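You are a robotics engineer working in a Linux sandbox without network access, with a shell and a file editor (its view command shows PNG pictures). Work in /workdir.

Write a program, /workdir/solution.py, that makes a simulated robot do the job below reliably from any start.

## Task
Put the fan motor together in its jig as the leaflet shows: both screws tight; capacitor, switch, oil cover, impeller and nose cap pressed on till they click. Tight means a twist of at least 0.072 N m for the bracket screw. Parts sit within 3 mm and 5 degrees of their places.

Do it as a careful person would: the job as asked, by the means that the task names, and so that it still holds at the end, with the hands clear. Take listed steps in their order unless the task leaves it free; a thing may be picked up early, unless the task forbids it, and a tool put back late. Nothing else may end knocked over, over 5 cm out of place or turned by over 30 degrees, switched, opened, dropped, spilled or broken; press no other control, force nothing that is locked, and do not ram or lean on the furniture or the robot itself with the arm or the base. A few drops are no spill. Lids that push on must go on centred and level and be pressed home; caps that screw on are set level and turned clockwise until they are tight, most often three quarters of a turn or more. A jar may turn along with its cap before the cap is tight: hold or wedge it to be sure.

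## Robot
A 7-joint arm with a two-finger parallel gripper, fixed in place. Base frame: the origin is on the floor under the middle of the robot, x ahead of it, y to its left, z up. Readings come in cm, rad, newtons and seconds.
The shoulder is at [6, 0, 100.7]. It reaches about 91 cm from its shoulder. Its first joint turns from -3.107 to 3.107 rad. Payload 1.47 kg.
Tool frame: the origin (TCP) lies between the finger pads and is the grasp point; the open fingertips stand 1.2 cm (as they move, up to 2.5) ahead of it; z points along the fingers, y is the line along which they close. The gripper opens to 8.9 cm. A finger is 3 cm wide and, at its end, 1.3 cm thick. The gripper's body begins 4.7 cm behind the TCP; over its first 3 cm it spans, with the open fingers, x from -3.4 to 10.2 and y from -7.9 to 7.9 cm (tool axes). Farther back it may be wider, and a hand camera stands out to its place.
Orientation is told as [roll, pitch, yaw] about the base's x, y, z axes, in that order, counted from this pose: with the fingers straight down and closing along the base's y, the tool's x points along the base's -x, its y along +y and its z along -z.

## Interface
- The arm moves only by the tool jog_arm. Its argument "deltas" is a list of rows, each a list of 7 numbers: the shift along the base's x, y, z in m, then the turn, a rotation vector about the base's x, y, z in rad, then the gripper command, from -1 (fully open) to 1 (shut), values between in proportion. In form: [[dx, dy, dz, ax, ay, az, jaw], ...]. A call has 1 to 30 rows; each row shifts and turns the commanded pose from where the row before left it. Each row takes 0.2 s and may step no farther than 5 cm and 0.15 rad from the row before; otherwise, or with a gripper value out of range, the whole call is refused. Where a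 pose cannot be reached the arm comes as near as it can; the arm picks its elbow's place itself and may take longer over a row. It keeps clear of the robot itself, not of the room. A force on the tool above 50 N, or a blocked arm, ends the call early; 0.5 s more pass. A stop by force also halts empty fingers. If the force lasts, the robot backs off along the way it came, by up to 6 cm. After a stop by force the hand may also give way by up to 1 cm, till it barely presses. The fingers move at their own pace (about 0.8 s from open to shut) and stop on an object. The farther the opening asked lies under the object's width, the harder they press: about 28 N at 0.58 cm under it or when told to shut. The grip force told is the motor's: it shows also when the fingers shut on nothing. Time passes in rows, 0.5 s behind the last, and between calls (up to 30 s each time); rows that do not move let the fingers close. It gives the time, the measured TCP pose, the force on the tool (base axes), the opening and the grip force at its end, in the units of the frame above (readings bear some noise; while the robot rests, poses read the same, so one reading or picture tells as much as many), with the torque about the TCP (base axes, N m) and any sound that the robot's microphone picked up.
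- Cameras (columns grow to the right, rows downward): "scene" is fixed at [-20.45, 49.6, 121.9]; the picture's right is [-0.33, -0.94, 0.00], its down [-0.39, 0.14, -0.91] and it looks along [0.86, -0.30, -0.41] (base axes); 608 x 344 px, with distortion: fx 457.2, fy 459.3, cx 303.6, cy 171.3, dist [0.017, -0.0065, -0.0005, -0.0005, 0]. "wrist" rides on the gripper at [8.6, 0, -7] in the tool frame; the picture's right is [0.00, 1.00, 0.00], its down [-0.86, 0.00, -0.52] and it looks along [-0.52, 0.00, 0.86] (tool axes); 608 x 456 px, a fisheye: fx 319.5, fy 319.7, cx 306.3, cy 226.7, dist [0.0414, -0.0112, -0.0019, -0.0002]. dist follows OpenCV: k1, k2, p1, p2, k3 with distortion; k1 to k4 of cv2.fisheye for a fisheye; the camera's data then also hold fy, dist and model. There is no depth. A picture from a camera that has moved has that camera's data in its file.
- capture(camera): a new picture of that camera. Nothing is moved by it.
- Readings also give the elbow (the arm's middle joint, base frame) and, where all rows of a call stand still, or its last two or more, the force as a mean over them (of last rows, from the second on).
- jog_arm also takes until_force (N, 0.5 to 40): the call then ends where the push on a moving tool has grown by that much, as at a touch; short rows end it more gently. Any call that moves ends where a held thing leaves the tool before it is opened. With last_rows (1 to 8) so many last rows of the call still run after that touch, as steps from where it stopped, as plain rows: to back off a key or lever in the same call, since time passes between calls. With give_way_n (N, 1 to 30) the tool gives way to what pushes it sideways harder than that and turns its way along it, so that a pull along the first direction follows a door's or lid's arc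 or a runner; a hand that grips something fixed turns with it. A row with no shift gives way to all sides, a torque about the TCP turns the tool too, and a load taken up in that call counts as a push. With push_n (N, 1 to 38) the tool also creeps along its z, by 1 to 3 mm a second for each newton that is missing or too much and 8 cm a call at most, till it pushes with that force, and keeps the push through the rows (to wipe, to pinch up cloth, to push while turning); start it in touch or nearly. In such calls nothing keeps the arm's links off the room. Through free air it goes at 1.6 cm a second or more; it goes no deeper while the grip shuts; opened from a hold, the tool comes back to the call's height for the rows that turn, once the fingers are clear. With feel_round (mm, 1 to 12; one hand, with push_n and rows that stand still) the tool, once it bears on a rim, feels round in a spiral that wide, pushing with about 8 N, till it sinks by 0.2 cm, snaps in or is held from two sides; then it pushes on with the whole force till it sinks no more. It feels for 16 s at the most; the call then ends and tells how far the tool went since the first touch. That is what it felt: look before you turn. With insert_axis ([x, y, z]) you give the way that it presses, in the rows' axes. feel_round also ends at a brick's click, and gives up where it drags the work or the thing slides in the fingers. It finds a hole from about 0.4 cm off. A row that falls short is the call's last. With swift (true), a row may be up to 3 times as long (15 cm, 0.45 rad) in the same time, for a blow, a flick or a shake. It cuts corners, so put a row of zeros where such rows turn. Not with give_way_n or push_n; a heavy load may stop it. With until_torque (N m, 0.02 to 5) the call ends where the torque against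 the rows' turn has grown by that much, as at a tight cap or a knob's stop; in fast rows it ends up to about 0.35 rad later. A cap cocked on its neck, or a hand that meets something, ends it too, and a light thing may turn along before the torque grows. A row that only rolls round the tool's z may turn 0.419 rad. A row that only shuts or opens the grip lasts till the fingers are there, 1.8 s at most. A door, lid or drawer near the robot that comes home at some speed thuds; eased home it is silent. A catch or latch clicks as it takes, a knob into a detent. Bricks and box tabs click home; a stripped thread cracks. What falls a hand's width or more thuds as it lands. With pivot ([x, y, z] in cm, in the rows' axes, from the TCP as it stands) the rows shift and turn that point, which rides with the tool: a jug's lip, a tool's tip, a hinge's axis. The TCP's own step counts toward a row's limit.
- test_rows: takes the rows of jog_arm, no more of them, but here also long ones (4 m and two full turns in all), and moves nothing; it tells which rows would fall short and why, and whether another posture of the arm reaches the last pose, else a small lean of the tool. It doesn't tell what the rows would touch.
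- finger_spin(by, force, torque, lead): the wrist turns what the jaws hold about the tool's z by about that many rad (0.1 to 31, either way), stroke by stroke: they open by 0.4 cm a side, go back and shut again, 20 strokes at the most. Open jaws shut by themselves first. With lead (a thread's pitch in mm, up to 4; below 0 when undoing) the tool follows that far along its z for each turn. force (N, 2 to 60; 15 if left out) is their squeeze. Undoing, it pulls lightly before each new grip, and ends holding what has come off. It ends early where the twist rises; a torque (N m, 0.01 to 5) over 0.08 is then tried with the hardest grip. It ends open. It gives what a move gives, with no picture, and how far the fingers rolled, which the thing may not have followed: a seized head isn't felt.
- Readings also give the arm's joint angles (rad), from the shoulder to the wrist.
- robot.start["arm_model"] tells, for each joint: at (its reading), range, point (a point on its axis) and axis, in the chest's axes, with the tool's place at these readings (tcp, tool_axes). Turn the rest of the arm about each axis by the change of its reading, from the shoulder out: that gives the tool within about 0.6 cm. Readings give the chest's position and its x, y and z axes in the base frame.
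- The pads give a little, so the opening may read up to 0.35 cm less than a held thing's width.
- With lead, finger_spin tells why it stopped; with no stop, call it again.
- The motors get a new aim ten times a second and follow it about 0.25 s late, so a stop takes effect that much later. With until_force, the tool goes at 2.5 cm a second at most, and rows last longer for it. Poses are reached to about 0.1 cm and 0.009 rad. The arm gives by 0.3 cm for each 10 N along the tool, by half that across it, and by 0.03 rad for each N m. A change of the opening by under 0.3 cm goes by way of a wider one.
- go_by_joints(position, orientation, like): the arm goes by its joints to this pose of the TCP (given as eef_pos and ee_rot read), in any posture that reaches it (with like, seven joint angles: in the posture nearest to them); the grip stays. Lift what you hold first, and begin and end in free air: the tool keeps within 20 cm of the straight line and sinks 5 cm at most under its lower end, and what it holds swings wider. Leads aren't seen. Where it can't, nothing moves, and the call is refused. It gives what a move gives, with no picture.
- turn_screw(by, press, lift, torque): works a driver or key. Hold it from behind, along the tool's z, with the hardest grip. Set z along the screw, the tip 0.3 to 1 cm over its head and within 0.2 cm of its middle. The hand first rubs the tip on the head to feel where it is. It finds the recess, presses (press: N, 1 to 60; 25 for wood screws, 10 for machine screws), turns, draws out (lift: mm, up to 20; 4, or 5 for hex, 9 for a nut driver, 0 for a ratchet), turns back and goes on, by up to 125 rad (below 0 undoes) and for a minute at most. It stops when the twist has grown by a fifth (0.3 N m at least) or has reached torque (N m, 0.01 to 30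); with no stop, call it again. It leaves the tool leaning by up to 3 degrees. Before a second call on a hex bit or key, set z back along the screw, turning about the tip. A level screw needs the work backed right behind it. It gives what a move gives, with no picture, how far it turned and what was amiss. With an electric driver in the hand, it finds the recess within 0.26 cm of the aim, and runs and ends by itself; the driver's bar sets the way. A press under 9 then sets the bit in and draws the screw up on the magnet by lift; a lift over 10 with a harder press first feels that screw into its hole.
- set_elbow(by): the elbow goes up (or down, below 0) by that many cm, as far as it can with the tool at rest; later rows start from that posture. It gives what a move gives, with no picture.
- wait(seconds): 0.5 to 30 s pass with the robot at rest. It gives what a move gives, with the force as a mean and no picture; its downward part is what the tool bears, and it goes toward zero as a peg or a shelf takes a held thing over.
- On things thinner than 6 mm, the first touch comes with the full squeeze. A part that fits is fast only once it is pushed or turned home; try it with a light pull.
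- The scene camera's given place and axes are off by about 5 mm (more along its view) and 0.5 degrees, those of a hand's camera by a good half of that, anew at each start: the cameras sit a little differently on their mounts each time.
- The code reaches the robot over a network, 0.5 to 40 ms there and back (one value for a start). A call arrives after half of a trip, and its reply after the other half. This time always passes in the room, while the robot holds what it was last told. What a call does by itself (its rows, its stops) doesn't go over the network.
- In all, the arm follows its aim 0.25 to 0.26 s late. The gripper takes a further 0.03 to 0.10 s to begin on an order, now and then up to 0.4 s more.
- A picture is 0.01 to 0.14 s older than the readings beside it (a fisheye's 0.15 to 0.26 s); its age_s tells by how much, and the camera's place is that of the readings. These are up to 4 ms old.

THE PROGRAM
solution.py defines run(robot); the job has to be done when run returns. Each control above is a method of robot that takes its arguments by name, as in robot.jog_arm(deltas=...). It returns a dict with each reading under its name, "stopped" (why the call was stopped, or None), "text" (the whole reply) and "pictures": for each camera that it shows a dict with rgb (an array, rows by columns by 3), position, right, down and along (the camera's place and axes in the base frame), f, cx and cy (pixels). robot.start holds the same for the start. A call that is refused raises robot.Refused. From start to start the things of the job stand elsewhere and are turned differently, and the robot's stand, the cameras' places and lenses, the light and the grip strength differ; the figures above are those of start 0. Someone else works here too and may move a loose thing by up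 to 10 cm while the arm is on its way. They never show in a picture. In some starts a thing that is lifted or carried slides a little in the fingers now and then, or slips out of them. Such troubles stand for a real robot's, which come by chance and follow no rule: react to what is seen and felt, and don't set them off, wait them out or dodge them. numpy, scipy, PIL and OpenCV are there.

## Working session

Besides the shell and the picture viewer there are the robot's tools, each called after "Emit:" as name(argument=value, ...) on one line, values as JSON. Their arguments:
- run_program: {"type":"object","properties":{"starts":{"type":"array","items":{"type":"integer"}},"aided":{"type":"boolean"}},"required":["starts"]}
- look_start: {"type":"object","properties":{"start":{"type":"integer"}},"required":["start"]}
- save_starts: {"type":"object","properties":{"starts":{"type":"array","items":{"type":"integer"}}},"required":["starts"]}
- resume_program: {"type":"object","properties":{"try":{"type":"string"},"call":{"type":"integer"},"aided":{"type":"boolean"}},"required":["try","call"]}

Start 0 reads:
time: 0.0
eef_pos: [45.24, -9.73, 101.34]
ee_rot: [0.0, 0.0, 0.0]
wrist_force: [-0.1, 1.1, -0.2]
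ft_torque: [-0.01, -0.01, -0.01]
gripper_width: 8.86
finger_force: 0.1
joint angles: [-0.731, -0.272, 0.438, 2.161, 0.122, 1.23, 2.793]
elbow: [4.95, 4.04, 130.3]
chest position: [0.03, 0.0, 100.72]
chest axes: [[1.0, 0.0, 0.0], [0.0, 1.0, 0.0], [0.0, 0.0, 1.0]]
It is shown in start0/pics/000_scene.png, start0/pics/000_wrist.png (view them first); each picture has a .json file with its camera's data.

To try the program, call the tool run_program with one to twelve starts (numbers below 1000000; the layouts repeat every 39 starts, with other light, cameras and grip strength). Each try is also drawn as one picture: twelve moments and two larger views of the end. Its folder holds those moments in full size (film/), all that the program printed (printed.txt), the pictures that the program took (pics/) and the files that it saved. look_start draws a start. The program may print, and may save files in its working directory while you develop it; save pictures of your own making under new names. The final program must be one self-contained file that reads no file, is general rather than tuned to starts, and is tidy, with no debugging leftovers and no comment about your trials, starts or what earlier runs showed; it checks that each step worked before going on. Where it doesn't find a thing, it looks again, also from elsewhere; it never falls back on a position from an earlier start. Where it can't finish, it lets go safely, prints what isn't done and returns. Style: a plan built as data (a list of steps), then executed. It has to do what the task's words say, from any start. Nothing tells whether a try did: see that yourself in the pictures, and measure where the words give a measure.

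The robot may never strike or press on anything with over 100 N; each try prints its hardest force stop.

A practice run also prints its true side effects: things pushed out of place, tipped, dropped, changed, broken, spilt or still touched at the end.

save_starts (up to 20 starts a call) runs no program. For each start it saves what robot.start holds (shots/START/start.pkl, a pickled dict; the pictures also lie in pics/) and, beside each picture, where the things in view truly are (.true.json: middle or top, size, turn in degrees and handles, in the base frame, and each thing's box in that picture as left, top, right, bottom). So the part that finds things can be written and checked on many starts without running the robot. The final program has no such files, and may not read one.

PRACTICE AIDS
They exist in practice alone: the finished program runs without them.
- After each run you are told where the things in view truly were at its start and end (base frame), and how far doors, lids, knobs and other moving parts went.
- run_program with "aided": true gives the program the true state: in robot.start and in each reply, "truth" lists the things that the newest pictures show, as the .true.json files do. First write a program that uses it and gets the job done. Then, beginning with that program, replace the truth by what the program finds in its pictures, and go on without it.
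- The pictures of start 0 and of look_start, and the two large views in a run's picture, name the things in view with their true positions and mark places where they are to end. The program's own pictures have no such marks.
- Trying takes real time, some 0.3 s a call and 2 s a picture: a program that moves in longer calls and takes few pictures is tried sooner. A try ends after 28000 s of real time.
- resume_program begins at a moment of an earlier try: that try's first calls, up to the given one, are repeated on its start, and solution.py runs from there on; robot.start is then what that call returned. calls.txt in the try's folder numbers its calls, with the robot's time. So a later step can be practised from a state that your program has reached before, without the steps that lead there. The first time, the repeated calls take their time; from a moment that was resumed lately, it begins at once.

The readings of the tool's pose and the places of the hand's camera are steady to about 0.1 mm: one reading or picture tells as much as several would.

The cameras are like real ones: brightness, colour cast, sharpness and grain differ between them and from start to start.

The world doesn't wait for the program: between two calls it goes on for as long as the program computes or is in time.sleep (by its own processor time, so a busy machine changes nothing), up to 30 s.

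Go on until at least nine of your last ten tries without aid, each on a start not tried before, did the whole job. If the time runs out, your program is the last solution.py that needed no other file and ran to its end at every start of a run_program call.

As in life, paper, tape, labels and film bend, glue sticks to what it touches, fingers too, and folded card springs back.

```bash
cd /workdir; ls -laR . | head -50; cat start0/pics/*.json; nproc; free -g; python3 -c "import cv2, scipy, numpy; print(cv2.__version__, scipy.__version__, numpy.__version__)"
```

```text
.:
total 16
drwxr-xr-x  4 agent agent 4096 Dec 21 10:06 .
drwxr-xr-x 22 root  root  4096 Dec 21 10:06 ..
drwxr-xr-x  2 agent agent 4096 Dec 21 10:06 pics
drwxr-xr-x  3 agent agent 4096 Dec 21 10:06 start0

./pics:
total 8
drwxr-xr-x 2 agent agent 4096 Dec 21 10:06 .
drwxr-xr-x 4 agent agent 4096 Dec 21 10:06 ..

./start0:
total 12
drwxr-xr-x 3 agent agent 4096 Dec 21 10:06 .
drwxr-xr-x 4 agent agent 4096 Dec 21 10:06 ..
drwxr-xr-x 2 agent agent 4096 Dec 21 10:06 pics

./start0/pics:
total 628
drwxr-xr-x 2 agent agent   4096 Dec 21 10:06 .
drwxr-xr-x 3 agent agent   4096 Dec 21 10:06 ..
-rw-r--r-- 1 agent agent    274 Jan  1  1970 000_scene.json
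-rw-r--r-- 1 agent agent 283459 Jan  1  1970 000_scene.png
-rw-r--r-- 1 agent agent    271 Jan  1  1970 000_wrist.json
-rw-r--r-- 1 agent agent 338168 Jan  1  1970 000_wrist.png
{"position": [-20.45, 49.6, 121.9], "right": [-0.3311, -0.9436, 0.0], "down": [-0.3858, 0.1354, -0.9126], "along": [0.8611, -0.3021, -0.4089], "f": 457.2, "cx": 303.6, "cy": 171.3, "fy": 459.3, "dist": [0.017, -0.0065, -0.0005, -0.0005, 0], "model": "radial", "age_s": 0.04}{"position": [36.56, -9.77, 108.43], "right": [0.0005, 1.0, 0.0009], "down": [0.8557, -0.0009, 0.5174], "along": [0.5174, 0.0005, -0.8557], "f": 319.5, "cx": 306.3, "cy": 226.7, "fy": 319.7, "dist": [0.0414, -0.0112, -0.0019, -0.0002], "model": "fisheye", "age_s": 0.208}2
               total        used        free      shared  buff/cache   available
Mem:               3           0           3           0           0           3
Swap:              0           0           0
4.12.0 1.16.1 2.3.5
```

View /workdir/start0/pics/000_scene.png

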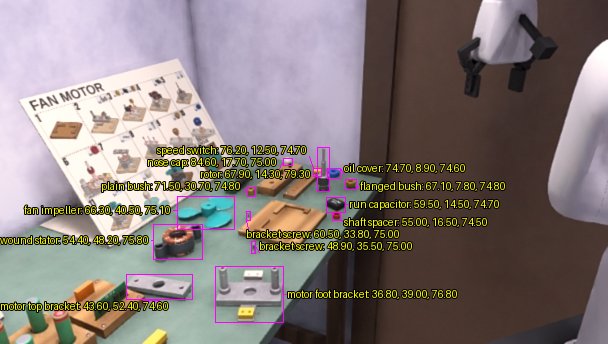

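View /workdir/start0/pics/000_wrist.png

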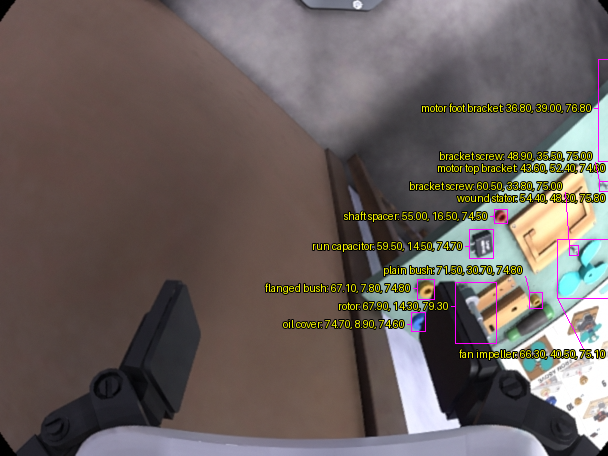

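Emit:
save_starts(starts=[0,1,2,3,4,5,6,7,8,9,10,11,12,13,14,15,16,17,18,19])

```text
shots/0: start.pkl, pics/000_scene.true.json, pics/000_wrist.true.json
shots/1: start.pkl, pics/000_scene.true.json, pics/000_wrist.true.json
shots/2: start.pkl, pics/000_scene.true.json, pics/000_wrist.true.json
shots/3: start.pkl, pics/000_scene.true.json, pics/000_wrist.true.json
shots/4: start.pkl, pics/000_scene.true.json, pics/000_wrist.true.json
shots/5: start.pkl, pics/000_scene.true.json, pics/000_wrist.true.json
shots/6: start.pkl, pics/000_scene.true.json, pics/000_wrist.true.json
shots/7: start.pkl, pics/000_scene.true.json, pics/000_wrist.true.json
shots/8: start.pkl, pics/000_scene.true.json, pics/000_wrist.true.json
shots/9: start.pkl, pics/000_scene.true.json, pics/000_wrist.true.json
shots/10: start.pkl, pics/000_scene.true.json, pics/000_wrist.true.json
shots/11: start.pkl, pics/000_scene.true.json, pics/000_wrist.true.json
shots/12: start.pkl, pics/000_scene.true.json, pics/000_wrist.true.json
shots/13: start.pkl, pics/000_scene.true.json, pics/000_wrist.true.json
shots/14: start.pkl, pics/000_scene.true.json, pics/000_wrist.true.json
shots/15: start.pkl, pics/000_scene.true.json, pics/000_wrist.true.json
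shots/16: start.pkl, pics/000_scene.true.json, pics/000_wrist.true.json
shots/17: start.pkl, pics/000_scene.true.json, pics/000_wrist.true.json
shots/18: start.pkl, pics/000_scene.true.json, pics/000_wrist.true.json
shots/19: start.pkl, pics/000_scene.true.json, pics/000_wrist.true.json
```

Emit:
look_start(start=1)

```text
time: 0.0
eef_pos: [34.61, 15.67, 107.66]
ee_rot: [0.0, 0.0, 0.0]
wrist_force: [-0.5, 0.0, 0.2]
ft_torque: [-0.01, 0.02, 0.07]
gripper_width: 8.9
finger_force: 0.1
joint angles: [1.033, -0.571, -0.387, 2.203, -0.208, 1.478, -2.419]
elbow: [1.79, -11.09, 128.16]
chest position: [-0.02, 0.01, 100.69]
chest axes: [[1.0, -0.0002, 0.0], [0.0002, 1.0, 0.0], [0.0, 0.0, 1.0]]
pictures: runs/002_start1/pics/000_scene.png, runs/002_start1/pics/000_wrist.png
```

```bash
cd /workdir; ls -R shots/0 runs; cat shots/0/pics/000_scene.true.json; echo; python3 -c "
import pickle
d=pickle.load(open('shots/0/start.pkl','rb'))
for k,v in d.items():
    if k=='pictures':
        for c,p in v.items(): print(c,{a:(b.shape if a=='rgb' else b) for a,b in p.items()})
    else: print(k,v)
"; pip list 2>/dev/null
```

```text
runs:
002_start1

runs/002_start1:
pics

runs/002_start1/pics:
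000_scene.json
000_scene.png
000_wrist.json
000_wrist.png

shots/0:
pics
start.pkl

shots/0/pics:
000_scene.json
000_scene.png
000_scene.true.json
000_wrist.json
000_wrist.png
000_wrist.true.json
{"time_s": 0.0, "things": [{"name": "motor foot bracket", "centre": [36.8, 39.0, 76.8], "size": [10.0, 11.0, 5.6], "yaw": 69.0, "tilt": 0, "foot_top_z": [74.0, 79.6], "box": [215, 266, 283, 322]}, {"name": "plain bush", "centre": [71.5, 30.7, 74.8], "size": [1.8, 1.8, 1.6], "yaw": 148.0, "tilt": 0, "foot_top_z": [74.0, 75.6], "box": [247, 187, 255, 196]}, {"name": "wound stator", "centre": [54.4, 48.2, 75.8], "size": [9.9, 5.6, 3.6], "yaw": -59.0, "tilt": 0, "foot_top_z": [74.0, 77.6], "box": [153, 224, 202, 259]}, {"name": "rotor", "centre": [67.9, 14.3, 79.3], "size": [2.7, 2.7, 10.6], "yaw": 82.0, "tilt": 0, "foot_top_z": [74.0, 84.6], "box": [317, 147, 329, 191]}, {"name": "shaft spacer", "centre": [55.0, 16.5, 74.5], "size": [1.6, 1.6, 1.0], "yaw": -55.0, "tilt": 0, "foot_top_z": [74.0, 75.0], "box": [332, 212, 340, 220]}, {"name": "motor top bracket", "centre": [43.6, 52.4, 74.6], "size": [10.0, 3.0, 1.3], "yaw": -123.0, "tilt": 0, "foot_top_z": [74.0, 75.3], "box": [126, 274, 192, 299]}, {"name": "flanged bush", "centre": [67.1, 7.8, 74.8], "size": [2.5, 2.5, 1.7], "yaw": 20.0, "tilt": 0, "foot_top_z": [74.0, 75.7], "box": [345, 179, 356, 189]}, {"name": "run capacitor", "centre": [59.5, 14.5, 74.7], "size": [3.4, 1.4, 3.2], "yaw": -156.0, "tilt": 90, "foot_top_z": [74.0, 75.4], "box": [326, 197, 345, 212]}, {"name": "bracket screw", "centre": [60.5, 33.8, 75.0], "size": [0.9, 0.9, 2.0], "yaw": -50.0, "tilt": 0, "foot_top_z": [74.0, 76.0], "box": [246, 211, 250, 220]}, {"name": "bracket screw", "centre": [48.9, 35.5, 75.0], "size": [0.9, 0.9, 2.0], "yaw": 104.0, "tilt": 0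, "foot_top_z": [74.0, 76.0], "box": [251, 241, 255, 253]}, {"name": "speed switch", "centre": [76.2, 12.5, 74.7], "size": [2.0, 1.5, 3.2], "yaw": 69.0, "tilt": 90, "foot_top_z": [74.0, 75.5], "box": [313, 168, 321, 176]}, {"name": "oil cover", "centre": [74.7, 8.9, 74.6], "size": [3.2, 3.2, 1.2], "yaw": -50.0, "tilt": 0, "foot_top_z": [74.0, 75.2], "box": [327, 168, 340, 178]}, {"name": "fan impeller", "centre": [66.3, 40.5, 75.1], "size": [11.6, 12.3, 2.2], "yaw": -45.0, "tilt": 0, "foot_top_z": [74.0, 76.2], "box": [177, 196, 234, 229]}, {"name": "nose cap", "centre": [84.6, 17.7, 75.0], "size": [2.2, 2.2, 2.1], "yaw": 117.0, "tilt": 0, "foot_top_z": [74.0, 76.1], "box": [283, 158, 292, 165]}]}
stopped None
text time: 0.0
eef_pos: [45.24, -9.73, 101.34]
ee_rot: [0.0, 0.0, 0.0]
wrist_force: [-0.1, 1.1, -0.2]
ft_torque: [-0.01, -0.01, -0.01]
gripper_width: 8.86
finger_force: 0.1
joint angles: [-0.731, -0.272, 0.438, 2.161, 0.122, 1.23, 2.793]
elbow: [4.95, 4.04, 130.3]
chest position: [0.03, 0.0, 100.72]
chest axes: [[1.0, 0.0, 0.0], [0.0, 1.0, 0.0], [0.0, 0.0, 1.0]]
time 0.0
eef_pos [45.24, -9.73, 101.34]
ee_rot [0.0, 0.0, 0.0]
wrist_force [-0.1, 1.1, -0.2]
ft_torque [-0.01, -0.01, -0.01]
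gripper_width 8.86
finger_force 0.1
joint angles [-0.731, -0.272, 0.438, 2.161, 0.122, 1.23, 2.793]
elbow [4.95, 4.04, 130.3]
chest position [0.03, 0.0, 100.72]
chest axes [[1.0, 0.0, 0.0], [0.0, 1.0, 0.0], [0.0, 0.0, 1.0]]
scene {'position': array([-20.45,  49.6 , 121.9 ]), 'right': array([-0.3311, -0.9436,  0.    ]), 'down': array([-0.3858,  0.1354, -0.9126]), 'along': array([ 0.8611, -0.3021, -0.4089]), 'f': 457.2, 'cx': 303.6, 'cy': 171.3, 'fy': 459.3, 'dist': array([ 0.017 , -0.0065, -0.0005, -0.0005,  0.    ]), 'model': 'radial', 'age_s': 0.04, 'rgb': (344, 608, 3)}
wrist {'position': array([ 36.56,  -9.77, 108.43]), 'right': array([5.e-04, 1.e+00, 9.e-04]), 'down': array([ 0.8557, -0.0009,  0.5174]), 'along': array([ 5.174e-01,  5.000e-04, -8.557e-01]), 'f': 319.5, 'cx': 306.3, 'cy': 226.7, 'fy': 319.7, 'dist': array([ 0.0414, -0.0112, -0.0019, -0.0002]), 'model': 'fisheye', 'age_s': 0.208, 'rgb': (456, 608, 3)}
arm_model {'at': [-0.73147, -0.27279, 0.4379, 2.16142, 0.12147, 1.23063, 2.79305], 'range': [[-3.05433, 3.05433], [-2.02458, 2.05949], [-3.05433, 3.05433], [-0.05236, 3.15905], [-3.05433, 3.05433], [-1.65806, 3.10669], [-3.05433, 3.05433]], 'point': [[6.0, 0.0, 0.0], [6.0, 0.0, 0.0], [0.12, 5.27, 28.22], [5.02, 3.87, 29.5], [38.1, -7.15, 25.32], [38.1, -7.15, 25.32], [45.24, -9.74, 15.62]], 'axis': [[0.0, 0.0, 1.0], [0.6679, 0.7442, 0.0], [-0.2005, 0.18, 0.963], [0.3009, 0.9468, -0.1143], [0.886, -0.3219, -0.3337], [0.3414, 0.9399, 0.0], [-0.0001, 0.0, -1.0]], 'slides': [False, False, False, False, False, False, False], 'tcp': [45.24, -9.74, 0.64], 'tool_axes': [[-1.0, -0.0001, 0.0001], [-0.0001, 1.0, 0.0], [-0.0001, 0.0, -1.0]]}
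```

View /workdir/runs/002_start1/pics/000_scene.png

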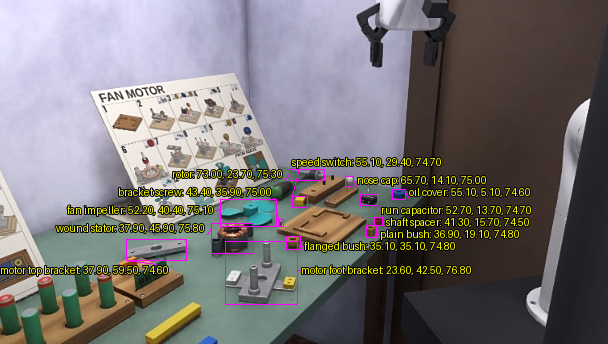

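View /workdir/runs/002_start1/pics/000_wrist.png

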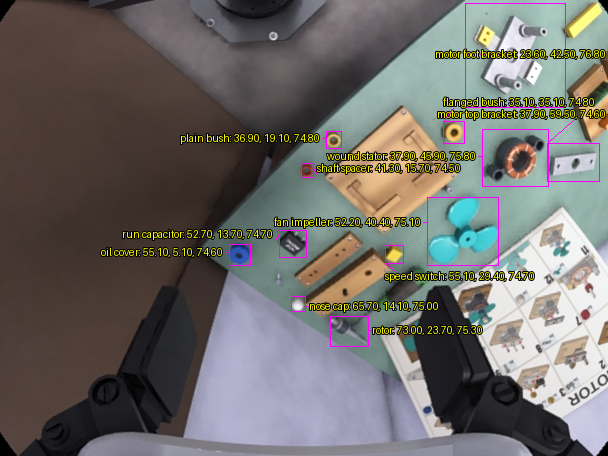

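Emit:
save_starts(starts=[20,21,22,23,24,25,26,27,28,29,30,31,32,33,34,35,36,37,38])

```text
shots/20: start.pkl, pics/000_scene.true.json, pics/000_wrist.true.json
shots/21: start.pkl, pics/000_scene.true.json, pics/000_wrist.true.json
shots/22: start.pkl, pics/000_scene.true.json, pics/000_wrist.true.json
shots/23: start.pkl, pics/000_scene.true.json, pics/000_wrist.true.json
shots/24: start.pkl, pics/000_scene.true.json, pics/000_wrist.true.json
shots/25: start.pkl, pics/000_scene.true.json, pics/000_wrist.true.json
shots/26: start.pkl, pics/000_scene.true.json, pics/000_wrist.true.json
shots/27: start.pkl, pics/000_scene.true.json, pics/000_wrist.true.json
shots/28: start.pkl, pics/000_scene.true.json, pics/000_wrist.true.json
shots/29: start.pkl, pics/000_scene.true.json, pics/000_wrist.true.json
shots/30: start.pkl, pics/000_scene.true.json, pics/000_wrist.true.json
shots/31: start.pkl, pics/000_scene.true.json, pics/000_wrist.true.json
shots/32: start.pkl, pics/000_scene.true.json, pics/000_wrist.true.json
shots/33: start.pkl, pics/000_scene.true.json, pics/000_wrist.true.json
shots/34: start.pkl, pics/000_scene.true.json, pics/000_wrist.true.json
shots/35: start.pkl, pics/000_scene.true.json, pics/000_wrist.true.json
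shots/36: start.pkl, pics/000_scene.true.json, pics/000_wrist.true.json
shots/37: start.pkl, pics/000_scene.true.json, pics/000_wrist.true.json
shots/38: start.pkl, pics/000_scene.true.json, pics/000_wrist.true.json
```

```bash
cd /workdir; mkdir -p tmp; cat > tools_sheet.py <<'E'
import sys, cv2, numpy as np
def sheet(paths, out, cols=3, scale=1.0, labels=None):
    ims=[cv2.imread(p) for p in paths]
    ims=[cv2.resize(i,None,fx=scale,fy=scale,interpolation=cv2.INTER_AREA if scale<1 else cv2.INTER_CUBIC) for i in ims]
    h=max(i.shape[0] for i in ims); w=max(i.shape[1] for i in ims)
    rows=(len(ims)+cols-1)//cols
    S=np.zeros((rows*h,cols*w,3),np.uint8)
    for k,i in enumerate(ims):
        i=i.copy()
        cv2.putText(i,labels[k] if labels else paths[k][-30:],(3,14),0,0.45,(0,255,255),1)
        S[k//cols*h:k//cols*h+i.shape[0],k%cols*w:k%cols*w+i.shape[1]]=i
    cv2.imwrite(out,S)
if __name__=='__main__':
    sheet(sys.argv[4:],sys.argv[1],int(sys.argv[2]),float(sys.argv[3]))
E
python3 tools_sheet.py tmp/a.png 3 1 $(for i in 2 3 4 5 6 7 8 9 10 11 12 13; do echo shots/$i/pics/000_scene.png; done)
python3 - <<'E'
import json,collections
T=collections.defaultdict(list)
for s in range(39):
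    th={}
    for c in ('scene','wrist'):
        for t in json.load(open(f'shots/{s}/pics/000_{c}.true.json'))['things']:
            th[(t['name'],tuple(t['centre']))]=t
    for t in th.values(): T[t['name']].append((s,t))
for n,l in T.items():
    print(n,len(l),collections.Counter((tuple(t['size']),t['tilt'],tuple(round(x,1) for x in (t['foot_top_z'][0],t['foot_top_z'][1]))) for s,t in l))
    import numpy as np
    c=np.array([t['centre'] for s,t in l]); print('   ',c.min(0),c.max(0), 'r',np.hypot(c[:,0]-6,c[:,1]).min(),np.hypot(c[:,0]-6,c[:,1]).max())
E
```

```text
motor foot bracket 39 Counter({((10.0, 11.0, 5.6), 0, (74.0, 79.6)): 39})
    [  8.8 -32.9  76.8] [58.7 59.2 76.8] r 36.587566193995464 61.48333107436519
plain bush 38 Counter({((1.8, 1.8, 1.6), 0, (74.0, 75.6)): 38})
    [ 28.  -34.6  74.8] [72.8 45.6 74.8] r 34.75068344651656 72.33768036092947
wound stator 39 Counter({((9.9, 5.6, 3.6), 0, (74.0, 77.6)): 39})
    [ 15.8 -42.7  75.8] [76.6 63.1 75.8] r 40.41088962148693 71.3473895808389
rotor 39 Counter({((2.7, 2.7, 10.6), 0, (74.0, 84.6)): 36, ((2.7, 2.7, 10.6), 90, (73.5, 77.2)): 1, ((2.7, 2.7, 10.6), 83, (73.8, 77.8)): 1, ((2.7, 2.7, 10.6), 86, (73.6, 77.6)): 1})
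    [ 13.5 -52.3  75.3] [76.7 54.  79.3] r 31.54488865093678 76.0426853813041
shaft spacer 37 Counter({((1.6, 1.6, 1.0), 0, (74.0, 75.0)): 37})
    [ 10.4 -55.7  74.5] [73.3 57.6 74.5] r 35.94509702309899 73.36061613699819
motor top bracket 39 Counter({((10.0, 3.0, 1.3), 0, (74.0, 75.3)): 39})
    [  9.6 -46.2  74.6] [78.  76.3 74.6] r 48.70831551183022 83.05136964553925
flanged bush 39 Counter({((2.5, 2.5, 1.7), 0, (74.0, 75.7)): 39})
    [  3.1 -61.8  74.8] [76.9 43.2 74.8] r 29.966814979239953 73.22363006571035
run capacitor 39 Counter({((3.4, 1.4, 3.2), 90, (74.0, 75.4)): 37, ((3.4, 1.4, 3.2), 101, (74.0, 76.0)): 1, ((3.4, 1.4, 3.2), 41, (73.6, 76.9)): 1})
    [ 20.3 -64.8  74.7] [77.4 51.1 75.3] r 35.864467094883764 74.50939538071692
bracket screw 56 Counter({((0.9, 0.9, 2.0), 0, (74.0, 76.0)): 38, ((0.9, 0.9, 2.0), 0, (75.2, 77.2)): 17, ((0.9, 0.9, 2.0), 81, (73.6, 75.0)): 1})
    [ 17.8 -30.9  74.3] [70.9 59.9 76.2] r 31.40143308831621 78.57798673928978
speed switch 39 Counter({((2.0, 1.5, 3.2), 90, (74.0, 75.5)): 35, ((2.0, 1.5, 3.2), 76, (73.8, 76.1)): 1, ((2.0, 1.5, 3.2), 66, (73.7, 76.4)): 1, ((2.0, 1.5, 3.2), 11, (73.9, 77.2)): 1, ((2.0, 1.5, 3.2), 30, (73.8, 77.6)): 1})
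    [ 16.5 -55.9  74.7] [77.7 53.  75.7] r 35.556293395122054 76.70528013116176
oil cover 39 Counter({((3.2, 3.2, 1.2), 0, (74.0, 75.2)): 39})
    [ 13.6 -60.2  74.6] [81.1 38.6 74.6] r 39.84796105197856 77.71750124650174
fan impeller 39 Counter({((11.6, 12.3, 2.2), 0, (74.0, 76.2)): 39})
    [ 28.3 -59.2  75.1] [75.2 60.5 75.1] r 56.282235207923286 72.63841958633186
nose cap 39 Counter({((2.2, 2.2, 2.1), 0, (74.0, 76.1)): 39})
    [ 16.4 -74.8  75. ] [84.6 41.2 75. ] r 36.90054200143949 80.5682940119747
green cross screwdriver 12 Counter({((20.4, 3.4, 3.1), 0, (74.0, 77.1)): 11, ((20.4, 3.4, 3.1), 1, (73.7, 77.3)): 1})
    [58.5 27.5 75.5] [78.1 35.8 75.5] r 59.78469703862352 78.84174021417843
leaflet 6 Counter({((42.0, 19.3, 26.5), 0, (74.0, 100.5)): 6})
    [29.4 52.2 87.3] [69.9 79.6 87.3] r 78.96378916946678 84.83425015876547
yellow link bar 13 Counter({((8.5, 1.6, 1.7), 0, (74.0, 75.7)): 13})
    [  8.1 -22.3  74.8] [60.  66.1 74.8] r 54.291251597287754 67.327928826008
blue link bar 9 Counter({((4.0, 1.6, 1.7), 0, (74.0, 75.7)): 9})
    [  8.8 -15.9  74.8] [53.  62.6 74.8] r 48.67042222952252 62.92630610483981
protection card 12 Counter({((6.0, 0.7, 4.0), 0, (74.3, 78.3)): 12})
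    [ -3.7 -32.7  76.3] [59.2 69.8 76.3] r 55.84881377433186 73.55460556620503
blade fuse 3 Counter({((2.9, 0.9, 3.1), 0, (74.6, 77.7)): 3})
    [-3.7 60.5 76.1] [29.6 63.1 76.1] r 61.27266927431838 67.36890974329332
lithium cell 2 Counter({((1.8, 1.8, 6.5), 0, (74.4, 80.9)): 2})
    [ 30.6 -27.   77.6] [64.5 61.  77.6] r 64.43019478474359 65.77355091524252
```

View /workdir/tmp/a.png

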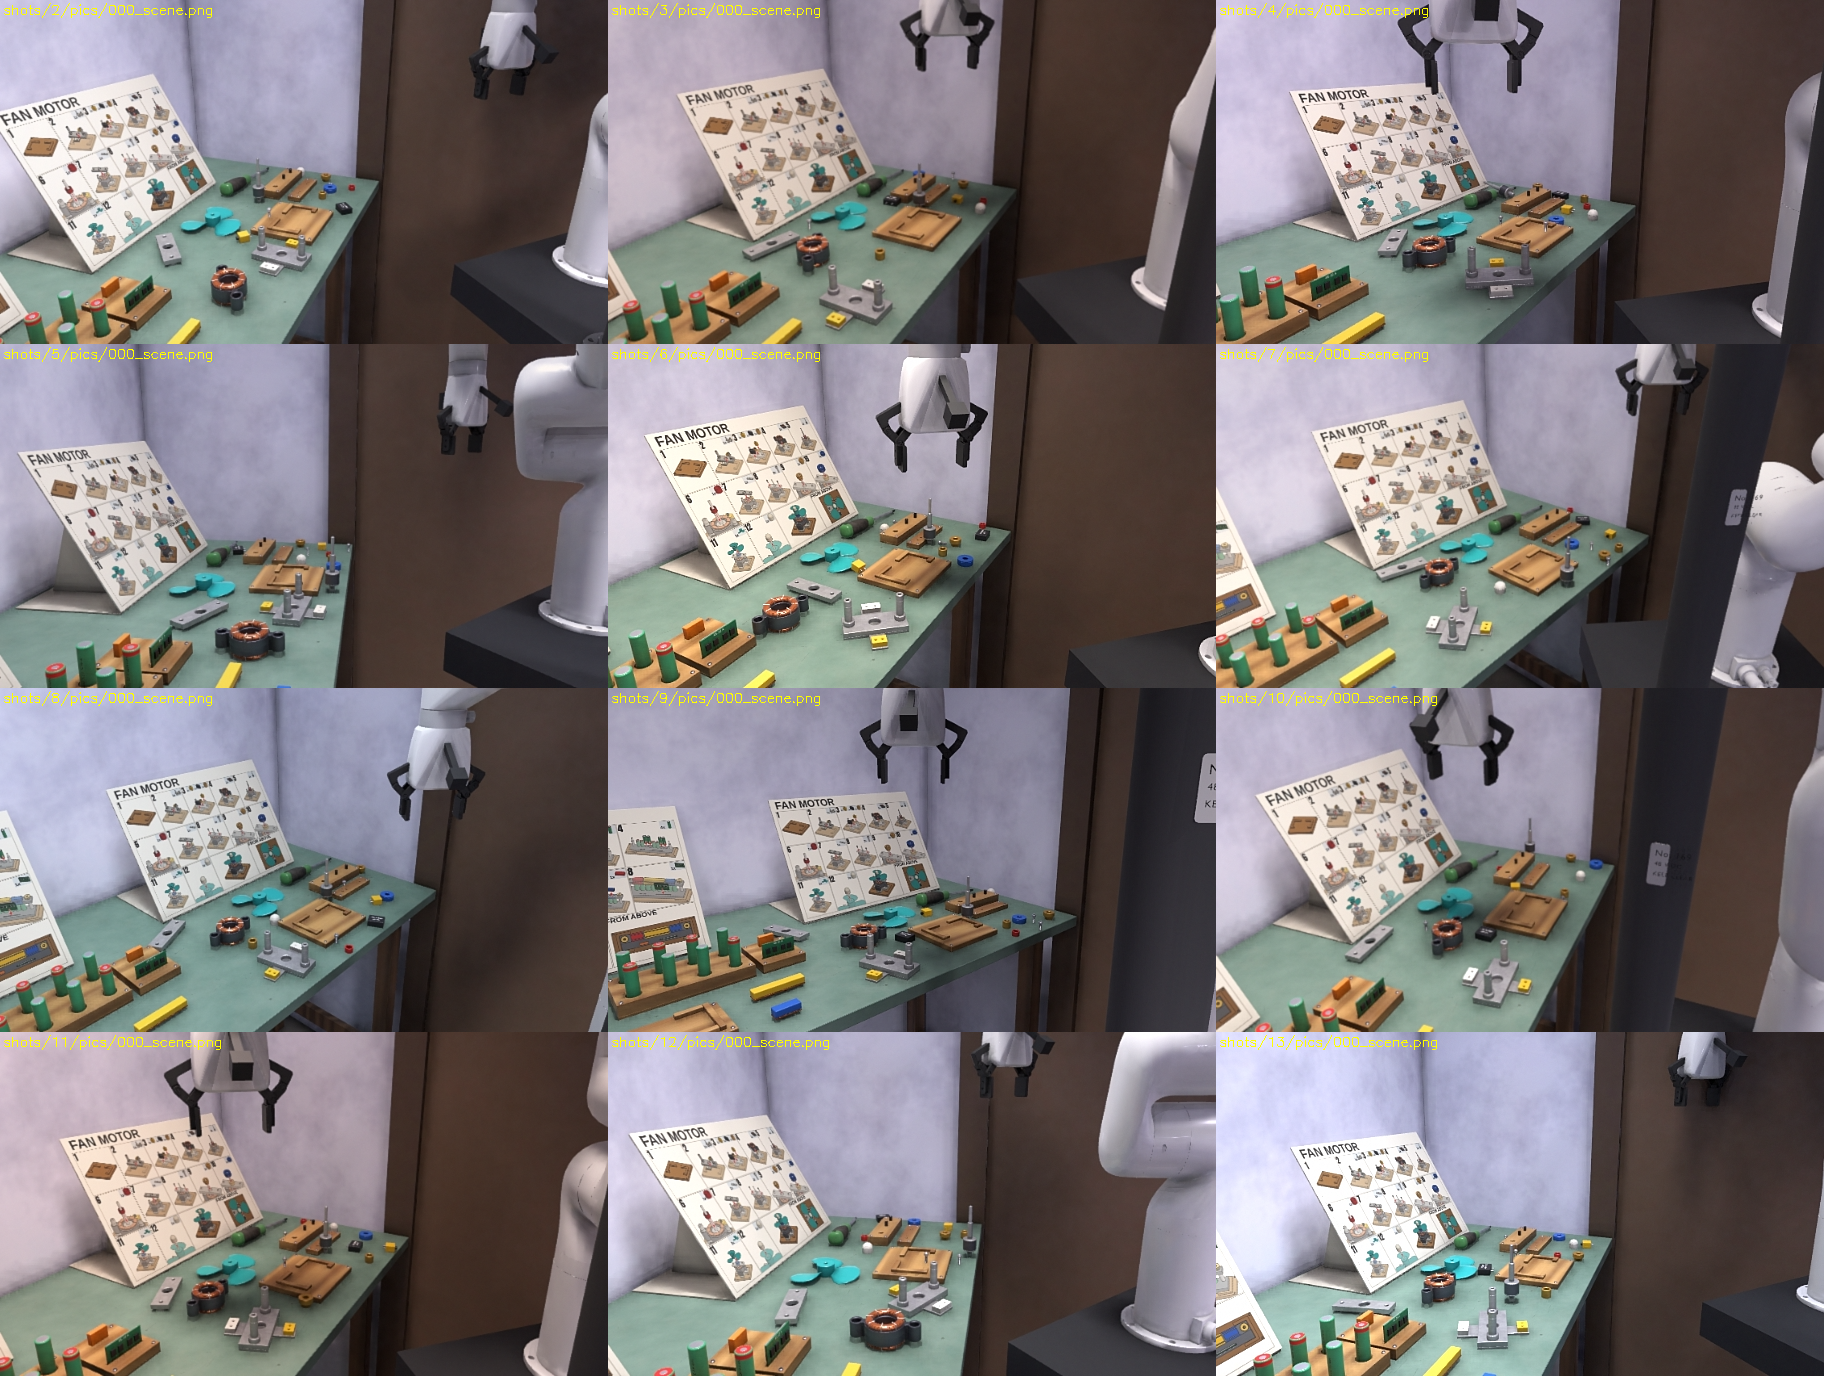

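```bash
cd /workdir; python3 - <<'E'
import json,pickle
import numpy as np
for s in range(39):
    d=pickle.load(open(f'shots/{s}/start.pkl','rb'))
    th={}
    for c in ('scene','wrist'):
        for t in json.load(open(f'shots/{s}/pics/000_{c}.true.json'))['things']:
            th[(t['name'],tuple(t['centre']))]=t
    print(s,d['eef_pos'],d['ee_rot'],d['pictures']['scene']['position'],np.round(d['pictures']['scene']['along'],2),[ (t['name'][:8],t['centre'],t['yaw']) for t in th.values() if t['name'] in ('leaflet','green cross screwdriver','fan impeller')])
    for t in th.values():
        ex={k:v for k,v in t.items() if k not in ('name','centre','size','yaw','tilt','foot_top_z','box')}
        if ex: print('   ',t['name'],ex)
        if t['tilt'] not in (0,90) or (t['name']=='rotor' and t['tilt']): print('      tilt',t)
E
```

```text
0 [45.24, -9.73, 101.34] [0.0, 0.0, 0.0] [-20.45  49.6  121.9 ] [ 0.86 -0.3  -0.41] [('fan impe', [66.3, 40.5, 75.1], -45.0)]
1 [34.61, 15.67, 107.66] [0.0, 0.0, 0.0] [-40.02  49.9  114.31] [ 0.93 -0.21 -0.3 ] [('fan impe', [52.2, 40.4, 75.1], -45.0)]
      tilt {'name': 'rotor', 'centre': [73.0, 23.7, 75.3], 'size': [2.7, 2.7, 10.6], 'yaw': 135.0, 'tilt': 90, 'foot_top_z': [73.5, 77.2], 'box': [330, 316, 368, 346]}
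2 [32.04, 0.32, 100.33] [0.0, 0.0, 0.0] [-35.76  74.33 118.56] [ 0.85 -0.38 -0.36] [('fan impe', [49.4, 56.5, 75.1], -32.0)]
3 [38.56, 25.58, 106.01] [0.0, 0.0, 0.0] [-39.53  56.55 115.18] [ 0.9  -0.28 -0.33] [('fan impe', [48.7, 44.0, 75.1], -45.0), ('green cr', [64.5, 31.6, 75.5], -45.0), ('leaflet', [63.8, 53.8, 87.3], -46.0)]
    green cross screwdriver {'handles': [[60.5, 35.6, 75.5]]}
4 [21.03, 39.68, 103.61] [0.0, 0.0, 0.0] [-35.67  47.83 106.53] [ 0.94 -0.24 -0.24] [('fan impe', [52.2, 41.1, 75.1], -49.0)]
      tilt {'name': 'rotor', 'centre': [70.0, 27.3, 75.8], 'size': [2.7, 2.7, 10.6], 'yaw': -57.0, 'tilt': 83, 'foot_top_z': [73.8, 77.8], 'box': [226, 364, 261, 397]}
5 [37.59, -10.95, 99.46] [0.0, 0.0, 0.0] [-20.96  76.97 105.19] [ 0.77 -0.6  -0.21] [('fan impe', [56.6, 42.0, 75.1], -39.0)]
6 [35.24, 36.57, 98.68] [0.0, 0.0, 0.0] [-29.8   58.46 116.22] [ 0.9  -0.26 -0.36] [('fan impe', [55.9, 50.3, 75.1], -44.0)]
      tilt {'name': 'bracket screw', 'centre': [55.8, 26.9, 74.3], 'size': [0.9, 0.9, 2.0], 'yaw': 13.0, 'tilt': 81, 'foot_top_z': [73.6, 75.0], 'box': [230, 291, 246, 299]}
      tilt {'name': 'speed switch', 'centre': [48.9, 46.7, 75.0], 'size': [2.0, 1.5, 3.2], 'yaw': 126.0, 'tilt': 76, 'foot_top_z': [73.8, 76.1], 'box': [382, 242, 405, 267]}
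7 [38.96, 3.92, 106.04] [0.0, 0.0, 0.0] [-46.57  37.8  124.85] [ 0.9  -0.08 -0.42] [('fan impe', [45.1, 40.5, 75.1], -45.0), ('green cr', [58.5, 28.6, 75.5], -44.0)]
    green cross screwdriver {'handles': [[54.4, 32.5, 75.5]]}
8 [46.55, 12.09, 99.99] [0.0, 0.0, 0.0] [-30.83  40.66 125.5 ] [ 0.91 -0.07 -0.4 ] [('fan impe', [62.8, 44.0, 75.1], -45.0), ('green cr', [78.1, 31.9, 75.5], -43.0)]
    green cross screwdriver {'handles': [[74.0, 35.8, 75.5]]}
9 [40.54, 34.76, 107.39] [0.0, 0.0, 0.0] [-36.88  28.63 110.82] [ 0.97  0.07 -0.23] [('fan impe', [64.9, 41.2, 75.1], -42.0)]
10 [18.1, 50.14, 105.23] [0.0, 0.0, 0.0] [-43.26  14.15 123.01] [ 0.84  0.35 -0.41] [('fan impe', [28.3, 60.5, 75.1], 0.0), ('leaflet', [29.4, 79.6, 87.3], 1.0)]
11 [30.44, 41.79, 105.92] [0.0, 0.0, 0.0] [-34.14  50.64 115.19] [ 0.91 -0.27 -0.32] [('fan impe', [49.9, 40.6, 75.1], -40.0)]
12 [45.96, -5.45, 106.25] [0.0, 0.0, 0.0] [-22.22  63.69 108.26] [ 0.8  -0.55 -0.25] [('fan impe', [52.3, 32.0, 75.1], -27.0)]
13 [39.39, 2.88, 108.9] [0.0, 0.0, 0.0] [-37.4   83.76 109.07] [ 0.88 -0.42 -0.23] [('fan impe', [51.5, 56.4, 75.1], -46.0)]
14 [33.45, 34.42, 101.55] [0.0, 0.0, 0.0] [-41.05  40.41 124.43] [ 0.9  -0.12 -0.41] [('fan impe', [48.7, 44.0, 75.1], -45.0), ('leaflet', [63.1, 54.6, 87.3], -45.0), ('green cr', [64.5, 33.8, 75.5], -45.0)]
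    green cross screwdriver {'handles': [[60.5, 37.8, 75.5]]}
15 [23.77, 42.7, 105.41] [0.0, 0.0, 0.0] [-45.7  44.5 118.7] [ 0.91 -0.21 -0.35] [('fan impe', [44.3, 41.4, 75.1], -48.0)]
16 [43.88, 25.41, 107.3] [0.0, 0.0, 0.0] [-26.94  67.78 107.95] [ 0.84 -0.48 -0.23] [('fan impe', [56.7, 40.3, 75.1], -46.0), ('green cr', [75.1, 30.6, 75.5], -41.0)]
      tilt {'name': 'rotor', 'centre': [76.7, 28.0, 75.6], 'size': [2.7, 2.7, 10.6], 'yaw': -54.0, 'tilt': 86, 'foot_top_z': [73.6, 77.6], 'box': [299, 294, 337, 334]}
      tilt {'name': 'speed switch', 'centre': [38.7, 32.0, 75.1], 'size': [2.0, 1.5, 3.2], 'yaw': 42.0, 'tilt': 66, 'foot_top_z': [73.7, 76.4], 'box': [347, 66, 374, 92]}
    green cross screwdriver {'handles': [[70.8, 34.3, 75.6]]}
      tilt {'name': 'green cross screwdriver', 'centre': [75.1, 30.6, 75.5], 'size': [20.4, 3.4, 3.1], 'yaw': -41.0, 'tilt': 1, 'foot_top_z': [73.7, 77.3], 'handles': [[70.8, 34.3, 75.6]], 'box': [296, 270, 384, 333]}
17 [38.32, -25.94, 108.36] [0.0, 0.0, 0.0] [ 37.62  73.89 118.54] [ 0.24 -0.9  -0.36] [('fan impe', [75.2, -2.9, 75.1], -90.0)]
18 [42.54, 32.24, 104.79] [0.0, 0.0, 0.0] [-32.4   50.92 112.92] [ 0.92 -0.26 -0.31] [('fan impe', [55.7, 44.0, 75.1], -45.0), ('green cr', [70.0, 30.9, 75.5], -53.0), ('leaflet', [69.9, 55.8, 87.3], -45.0)]
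      tilt {'name': 'speed switch', 'centre': [45.2, 20.7, 75.6], 'size': [2.0, 1.5, 3.2], 'yaw': -58.0, 'tilt': 11, 'foot_top_z': [73.9, 77.2], 'box': [197, 138, 220, 163]}
    green cross screwdriver {'handles': [[66.6, 35.5, 75.5]]}
19 [17.87, 36.41, 108.28] [0.0, 0.0, 0.0] [-30.25  53.55 106.67] [ 0.95 -0.22 -0.21] [('fan impe', [59.3, 47.5, 75.1], -45.0)]
20 [45.5, 17.58, 107.11] [0.0, 0.0, 0.0] [-19.17  80.2  105.02] [ 0.81 -0.55 -0.2 ] [('fan impe', [59.3, 47.5, 75.1], -45.0)]
21 [39.07, 2.75, 107.01] [0.0, 0.0, 0.0] [-40.76  49.94 110.27] [ 0.95 -0.21 -0.25] [('fan impe', [52.2, 47.5, 75.1], -45.0)]
22 [44.55, 12.59, 101.91] [0.0, 0.0, 0.0] [-30.31  57.15 126.22] [ 0.82 -0.36 -0.45] [('fan impe', [50.4, 43.1, 75.1], -44.0), ('green cr', [64.7, 27.5, 75.5], -47.0)]
      tilt {'name': 'speed switch', 'centre': [53.9, 24.9, 75.7], 'size': [2.0, 1.5, 3.2], 'yaw': -46.0, 'tilt': 30, 'foot_top_z': [73.8, 77.6], 'box': [395, 200, 419, 225]}
    green cross screwdriver {'handles': [[60.8, 31.6, 75.5]]}
23 [32.01, 1.55, 100.11] [0.0, 0.0, 0.0] [-30.27  83.85 107.2 ] [ 0.81 -0.53 -0.25] [('fan impe', [46.1, 52.7, 75.1], -34.0)]
24 [36.94, 15.55, 103.35] [0.0, 0.0, 0.0] [-34.14  71.22 123.33] [ 0.79 -0.45 -0.41] [('fan impe', [44.1, 47.5, 75.1], -44.0), ('green cr', [59.4, 35.8, 75.5], -48.0)]
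    green cross screwdriver {'handles': [[55.6, 40.0, 75.5]]}
25 [47.82, 6.58, 104.28] [0.0, 0.0, 0.0] [-27.77  56.59 115.6 ] [ 0.9  -0.28 -0.33] [('fan impe', [58.2, 48.5, 75.1], -42.0)]
26 [27.56, 39.95, 102.11] [0.0, 0.0, 0.0] [-25.67  54.23 121.2 ] [ 0.88 -0.27 -0.4 ] [('fan impe', [62.9, 43.7, 75.1], -45.0)]
27 [42.35, -18.47, 103.03] [0.0, 0.0, 0.0] [ 33.89  34.64 124.76] [-0.12 -0.91 -0.41] [('fan impe', [40.5, -59.2, 75.1], -135.0)]
28 [43.78, 21.7, 104.63] [0.0, 0.0, 0.0] [  7.25  61.96 103.56] [ 0.53 -0.83 -0.18] [('fan impe', [70.2, -4.5, 75.1], -87.0)]
29 [36.54, 14.03, 102.57] [0.0, 0.0, 0.0] [-33.12  43.62 123.29] [ 0.88 -0.25 -0.41] [('fan impe', [56.2, 36.2, 75.1], -45.0)]
      tilt {'name': 'run capacitor', 'centre': [64.9, 10.3, 75.0], 'size': [3.4, 1.4, 3.2], 'yaw': 45.0, 'tilt': 101, 'foot_top_z': [74.0, 76.0], 'box': [267, 304, 294, 325]}
30 [44.83, 11.5, 100.89] [0.0, 0.0, -0.002] [-34.26  56.51 109.92] [ 0.92 -0.31 -0.23] [('fan impe', [53.1, 45.4, 75.1], -44.0), ('green cr', [70.9, 31.5, 75.5], -43.0)]
    green cross screwdriver {'handles': [[66.7, 35.4, 75.5]]}
31 [11.13, 42.32, 108.57] [0.0, 0.0, 0.0] [-33.38  61.26 109.06] [ 0.91 -0.34 -0.24] [('fan impe', [60.0, 47.4, 75.1], -42.0)]
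32 [45.61, 27.76, 103.18] [0.0, 0.0, 0.0] [-17.65  60.87 111.48] [ 0.88 -0.38 -0.28] [('fan impe', [64.2, 41.0, 75.1], -48.0)]
33 [22.88, 46.03, 103.81] [0.0, 0.0, 0.0] [-30.45  53.32 113.38] [ 0.89 -0.35 -0.28] [('fan impe', [62.8, 36.9, 75.1], -45.0)]
34 [43.27, 24.18, 102.93] [0.0, 0.0, 0.0] [-25.18  68.68 120.13] [ 0.79 -0.48 -0.39] [('fan impe', [51.4, 40.0, 75.1], -56.0), ('green cr', [68.8, 30.3, 75.5], -44.0), ('leaflet', [64.9, 52.8, 87.3], -45.0)]
    green cross screwdriver {'handles': [[64.7, 34.3, 75.5]]}
35 [33.43, 32.9, 103.44] [0.0, 0.0, 0.0] [-25.83  71.2  121.41] [ 0.75 -0.5  -0.43] [('fan impe', [48.7, 44.0, 75.1], -45.0), ('green cr', [62.6, 32.2, 75.5], -45.0)]
    green cross screwdriver {'handles': [[58.6, 36.2, 75.5]]}
36 [40.51, 34.79, 104.87] [0.0, 0.0, 0.0] [-31.33  60.21 112.03] [ 0.87 -0.4  -0.29] [('fan impe', [51.2, 40.1, 75.1], 150.0), ('leaflet', [66.4, 52.2, 87.3], -45.0), ('green cr', [69.5, 29.7, 75.5], -49.0)]
    green cross screwdriver {'handles': [[65.7, 34.0, 75.5]]}
37 [39.74, 23.72, 104.63] [0.0, 0.0, 0.0] [-27.47  38.55 124.52] [ 0.9  -0.06 -0.43] [('fan impe', [59.2, 47.5, 75.1], -45.0)]
      tilt {'name': 'run capacitor', 'centre': [65.8, 27.0, 75.3], 'size': [3.4, 1.4, 3.2], 'yaw': -45.0, 'tilt': 41, 'foot_top_z': [73.6, 76.9], 'box': [315, 286, 342, 307]}
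38 [45.66, 7.65, 106.0] [0.0, 0.0, -0.002] [ -1.89  50.42 117.28] [ 0.64 -0.69 -0.33] [('fan impe', [74.8, -1.3, 75.1], -80.0)]
```

```bash
cd /workdir; mkdir -p dev; cat > dev/base.py <<'E'
import numpy as np, cv2, time, os, pickle, json
from scipy.spatial.transform import Rotation as Rot
R0=np.diag([-1.,1.,-1.])
def rz(a): return Rot.from_rotvec([0,0,a]).as_matrix()
def ee2R(e): return Rot.from_euler('xyz',e).as_matrix()@R0
def R2ee(R): return Rot.from_matrix(R@R0).as_euler('xyz')
class Arm:
    def __init__(s,robot):
        s.r=robot; s.last=robot.start; s.jaw=-1.; s.n=0
    @property
    def p(s): return np.array(s.last['eef_pos'],float)
    @property
    def R(s): return ee2R(s.last['ee_rot'])
    def rows(s,p,R,step=4.5,turn=0.14,jaw=None,p0=None,R_0=None):
        p0=s.p if p0 is None else p0; R_0=s.R if R_0 is None else R_0
        d=np.array(p,float)-p0; w=Rot.from_matrix(R@R_0.T).as_rotvec()
        n=int(max(1,np.ceil(np.linalg.norm(d)/step),np.ceil(np.linalg.norm(w)/turn)))
        j=s.jaw if jaw is None else jaw
        return [[*map(float,d/n/100),*map(float,w/n),float(j)]]*n
    def go(s,p,R=None,jaw=None,step=4.5,turn=0.14,**kw):
        R=s.R if R is None else R
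        if jaw is not None: s.jaw=jaw
        rows=s.rows(p,R,step,turn)
        for i in range(0,len(rows),30):
            s.last=s.r.jog_arm(deltas=rows[i:i+30],**kw)
            if s.last['stopped']: print('stopped',s.last['stopped']); break
        return s.last
    def cap(s,cam='wrist',tag=''):
        s.r.wait(seconds=0.5)
        s.last=s.r.capture(camera=cam)
        s.n+=1
        pickle.dump(s.last,open(f'cap{s.n:03d}{tag}.pkl','wb'))
        return s.last['pictures'][cam]
CAMP=np.array([8.6,0,-7.]); CAMR=np.array([[0,1,0],[-.8557,0,-.5174],[-.5174,0,.8557]]).T
def lookpose(cam,along,right):
    a=np.array(along,float);a/=np.linalg.norm(a); r=np.array(right,float); r-=a*(r@a); r/=np.linalg.norm(r)
    C=np.stack([r,np.cross(a,r),a],1); R=C@CAMR.T
    return np.array(cam)-R@CAMP,R
E
cat dev/base.py > solution.py; cat >> solution.py <<'E'
def run(robot):
    print(os.getcwd(), os.path.exists('/workdir/dev/base.py'), [k for k in robot.start], dir(robot))
    A=Arm(robot)
    L=np.array([63.8,53.8,87.3]); y=np.radians(-46); u=np.array([np.cos(y),np.sin(y),0]); v=np.array([-np.sin(y),np.cos(y),0])
    up=v*0.56+np.array([0,0,.83]); n=np.cross(u,up)
    L=L-v*1
    for du,dv,dist in [(0,0,28),(-13,5,17),(0,5,17),(13,5,17),(13,-4,17),(0,-4,17),(-13,-4,17)]:
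        al=-n+np.array([0,0,-0.15])
        al/=np.linalg.norm(al)
        p,R=lookpose(L+u*du+up*dv-al*dist,al,u)
        print(p,R2ee(R))
        r=A.go(p,R); print(r['text'])
        A.cap()
    print(A.last['text'], A.last.keys())
E
```

```text
(no output)
```

Emit:
run_program(starts=[3], aided=true)

```text
start 3: the program crashed; ended at 6 s after 3 calls; force stops 0; side effects: none; picture: runs/004_start3/film.png
truly, at the start (base frame, cm): motor foot bracket middle [17.2, 47.7, 76.8], turned 44.0 degrees; plain bush middle [29.6, 41.0, 74.8], turned -93.0 degrees; wound stator middle [32.5, 52.1, 75.8], turned -18.0 degrees; rotor middle [47.1, 28.0, 79.3], turned 175.0 degrees; shaft spacer middle [46.1, 13.2, 74.5], turned 61.0 degrees; motor top bracket middle [38.8, 58.9, 74.6], turned 121.0 degrees; flanged bush middle [55.9, 13.9, 74.8], turned 103.0 degrees; run capacitor middle [51.7, 33.0, 74.7], turned 50.0 degrees; bracket screw middle [45.1, 51.7, 75.0], turned 1.0 degrees; speed switch middle [48.4, 18.5, 74.7], turned 45.0 degrees; oil cover middle [66.8, 21.5, 74.6], turned -51.0 degrees; fan impeller middle [48.7, 44.0, 75.1], turned -45.0 degrees; nose cap middle [41.8, 15.9, 75.0], turned 18.0 degrees; green cross screwdriver middle [64.5, 31.6, 75.5], turned -45.0 degrees; leaflet middle [63.8, 53.8, 87.3], turned -46.0 degrees
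truly, at the end (base frame, cm): motor foot bracket middle [17.2, 47.7, 76.8], turned 44.0 degrees; plain bush middle [29.6, 41.0, 74.8], turned -93.0 degrees; wound stator middle [32.5, 52.1, 75.8], turned -18.0 degrees; rotor middle [47.1, 28.0, 79.3], turned 175.0 degrees; shaft spacer middle [46.1, 13.2, 74.5], turned 61.0 degrees; motor top bracket middle [38.8, 58.9, 74.6], turned 121.0 degrees; flanged bush middle [55.9, 13.9, 74.8], turned 103.0 degrees; run capacitor middle [51.7, 33.0, 74.7], turned 50.0 degrees; bracket screw middle [45.1, 51.7, 75.0], turned 1.0 degrees; speed switch middle [48.4, 18.5, 74.7], turned 45.0 degrees; oil cover middle [66.8, 21.5, 74.6], turned -51.0 degrees; fan impeller middle [48.7, 44.0, 75.1], turned -45.0 degrees; nose cap middle [41.8, 15.9, 75.0], turned 18.0 degrees; leaflet middle [63.8, 53.8, 87.3], turned -46.0 degrees; green cross screwdriver middle [64.5, 31.6, 75.5], turned -45.0 degrees; blade fuse middle [26.0, 66.6, 76.1], turned -45.0 degrees
/workdir/runs/004_start3 True ['stopped', 'text', 'time', 'eef_pos', 'ee_rot', 'wrist_force', 'ft_torque', 'gripper_width', 'finger_force', 'joint angles', 'elbow', 'chest position', 'chest axes', 'truth', 'pictures', 'arm_model'] ['Refused', '__class__', '__delattr__', '__dict__', '__dir__', '__doc__', '__eq__', '__firstlineno__', '__format__', '__ge__', '__getattr__', '__getattribute__', '__getstate__', '__gt__', '__hash__', '__init__', '__init_subclass__', '__le__', '__lt__', '__module__', '__ne__', '__new__', '__reduce__', '__reduce_ex__', '__repr__', '__setattr__', '__sizeof__', '__static_attributes__', '__str__', '__subclasshook__', '__weakref__', '_answer', '_n', 'start']
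[51.73410428 42.14809994 95.87502724] [ 8.88178420e-16  1.40699556e+00 -2.37364778e+00]
time: 4.5
eef_pos: [51.86, 41.95, 96.03]
ee_rot: [0.003, 1.406, -2.356]
wrist_force: [-0.2, 0.4, -0.1]
ft_torque: [-0.02, 0.0, -0.05]
gripper_width: 8.87
finger_force: 0.0
joint angles: [0.841, 0.195, -0.115, 2.238, 3.053, 0.7, -3.061]
elbow: [13.89, 7.68, 128.36]
joints allow a turn about the tool's z of: [0.0, 0.0]
chest position: [0.01, 0.01, 100.69]
chest axes: [[1.0, 0.0, 0.0], [0.0, 1.0, 0.0], [0.0, 0.0, 1.0]]
[50.7306061  59.2511597  92.87461942] [ 8.88178420e-16  1.40699556e+00 -2.37364778e+00]
Traceback (most recent call last):
  File "solution.py", line 50, in run
    r=A.go(p,R); print(r['text'])
  File "solution.py", line 23, in go
    rows=s.rows(p,R,step,turn)
  File "solution.py", line 15, in rows
    p0=s.p if p0 is None else p0; R_0=s.R if R_0 is None else R_0
       ^^^
  File "solution.py", line 11, in p
    def p(s): return np.array(s.last['eef_pos'],float)
                              ~~~~~~^^^^^^^^^^^
KeyError: 'eef_pos'
```

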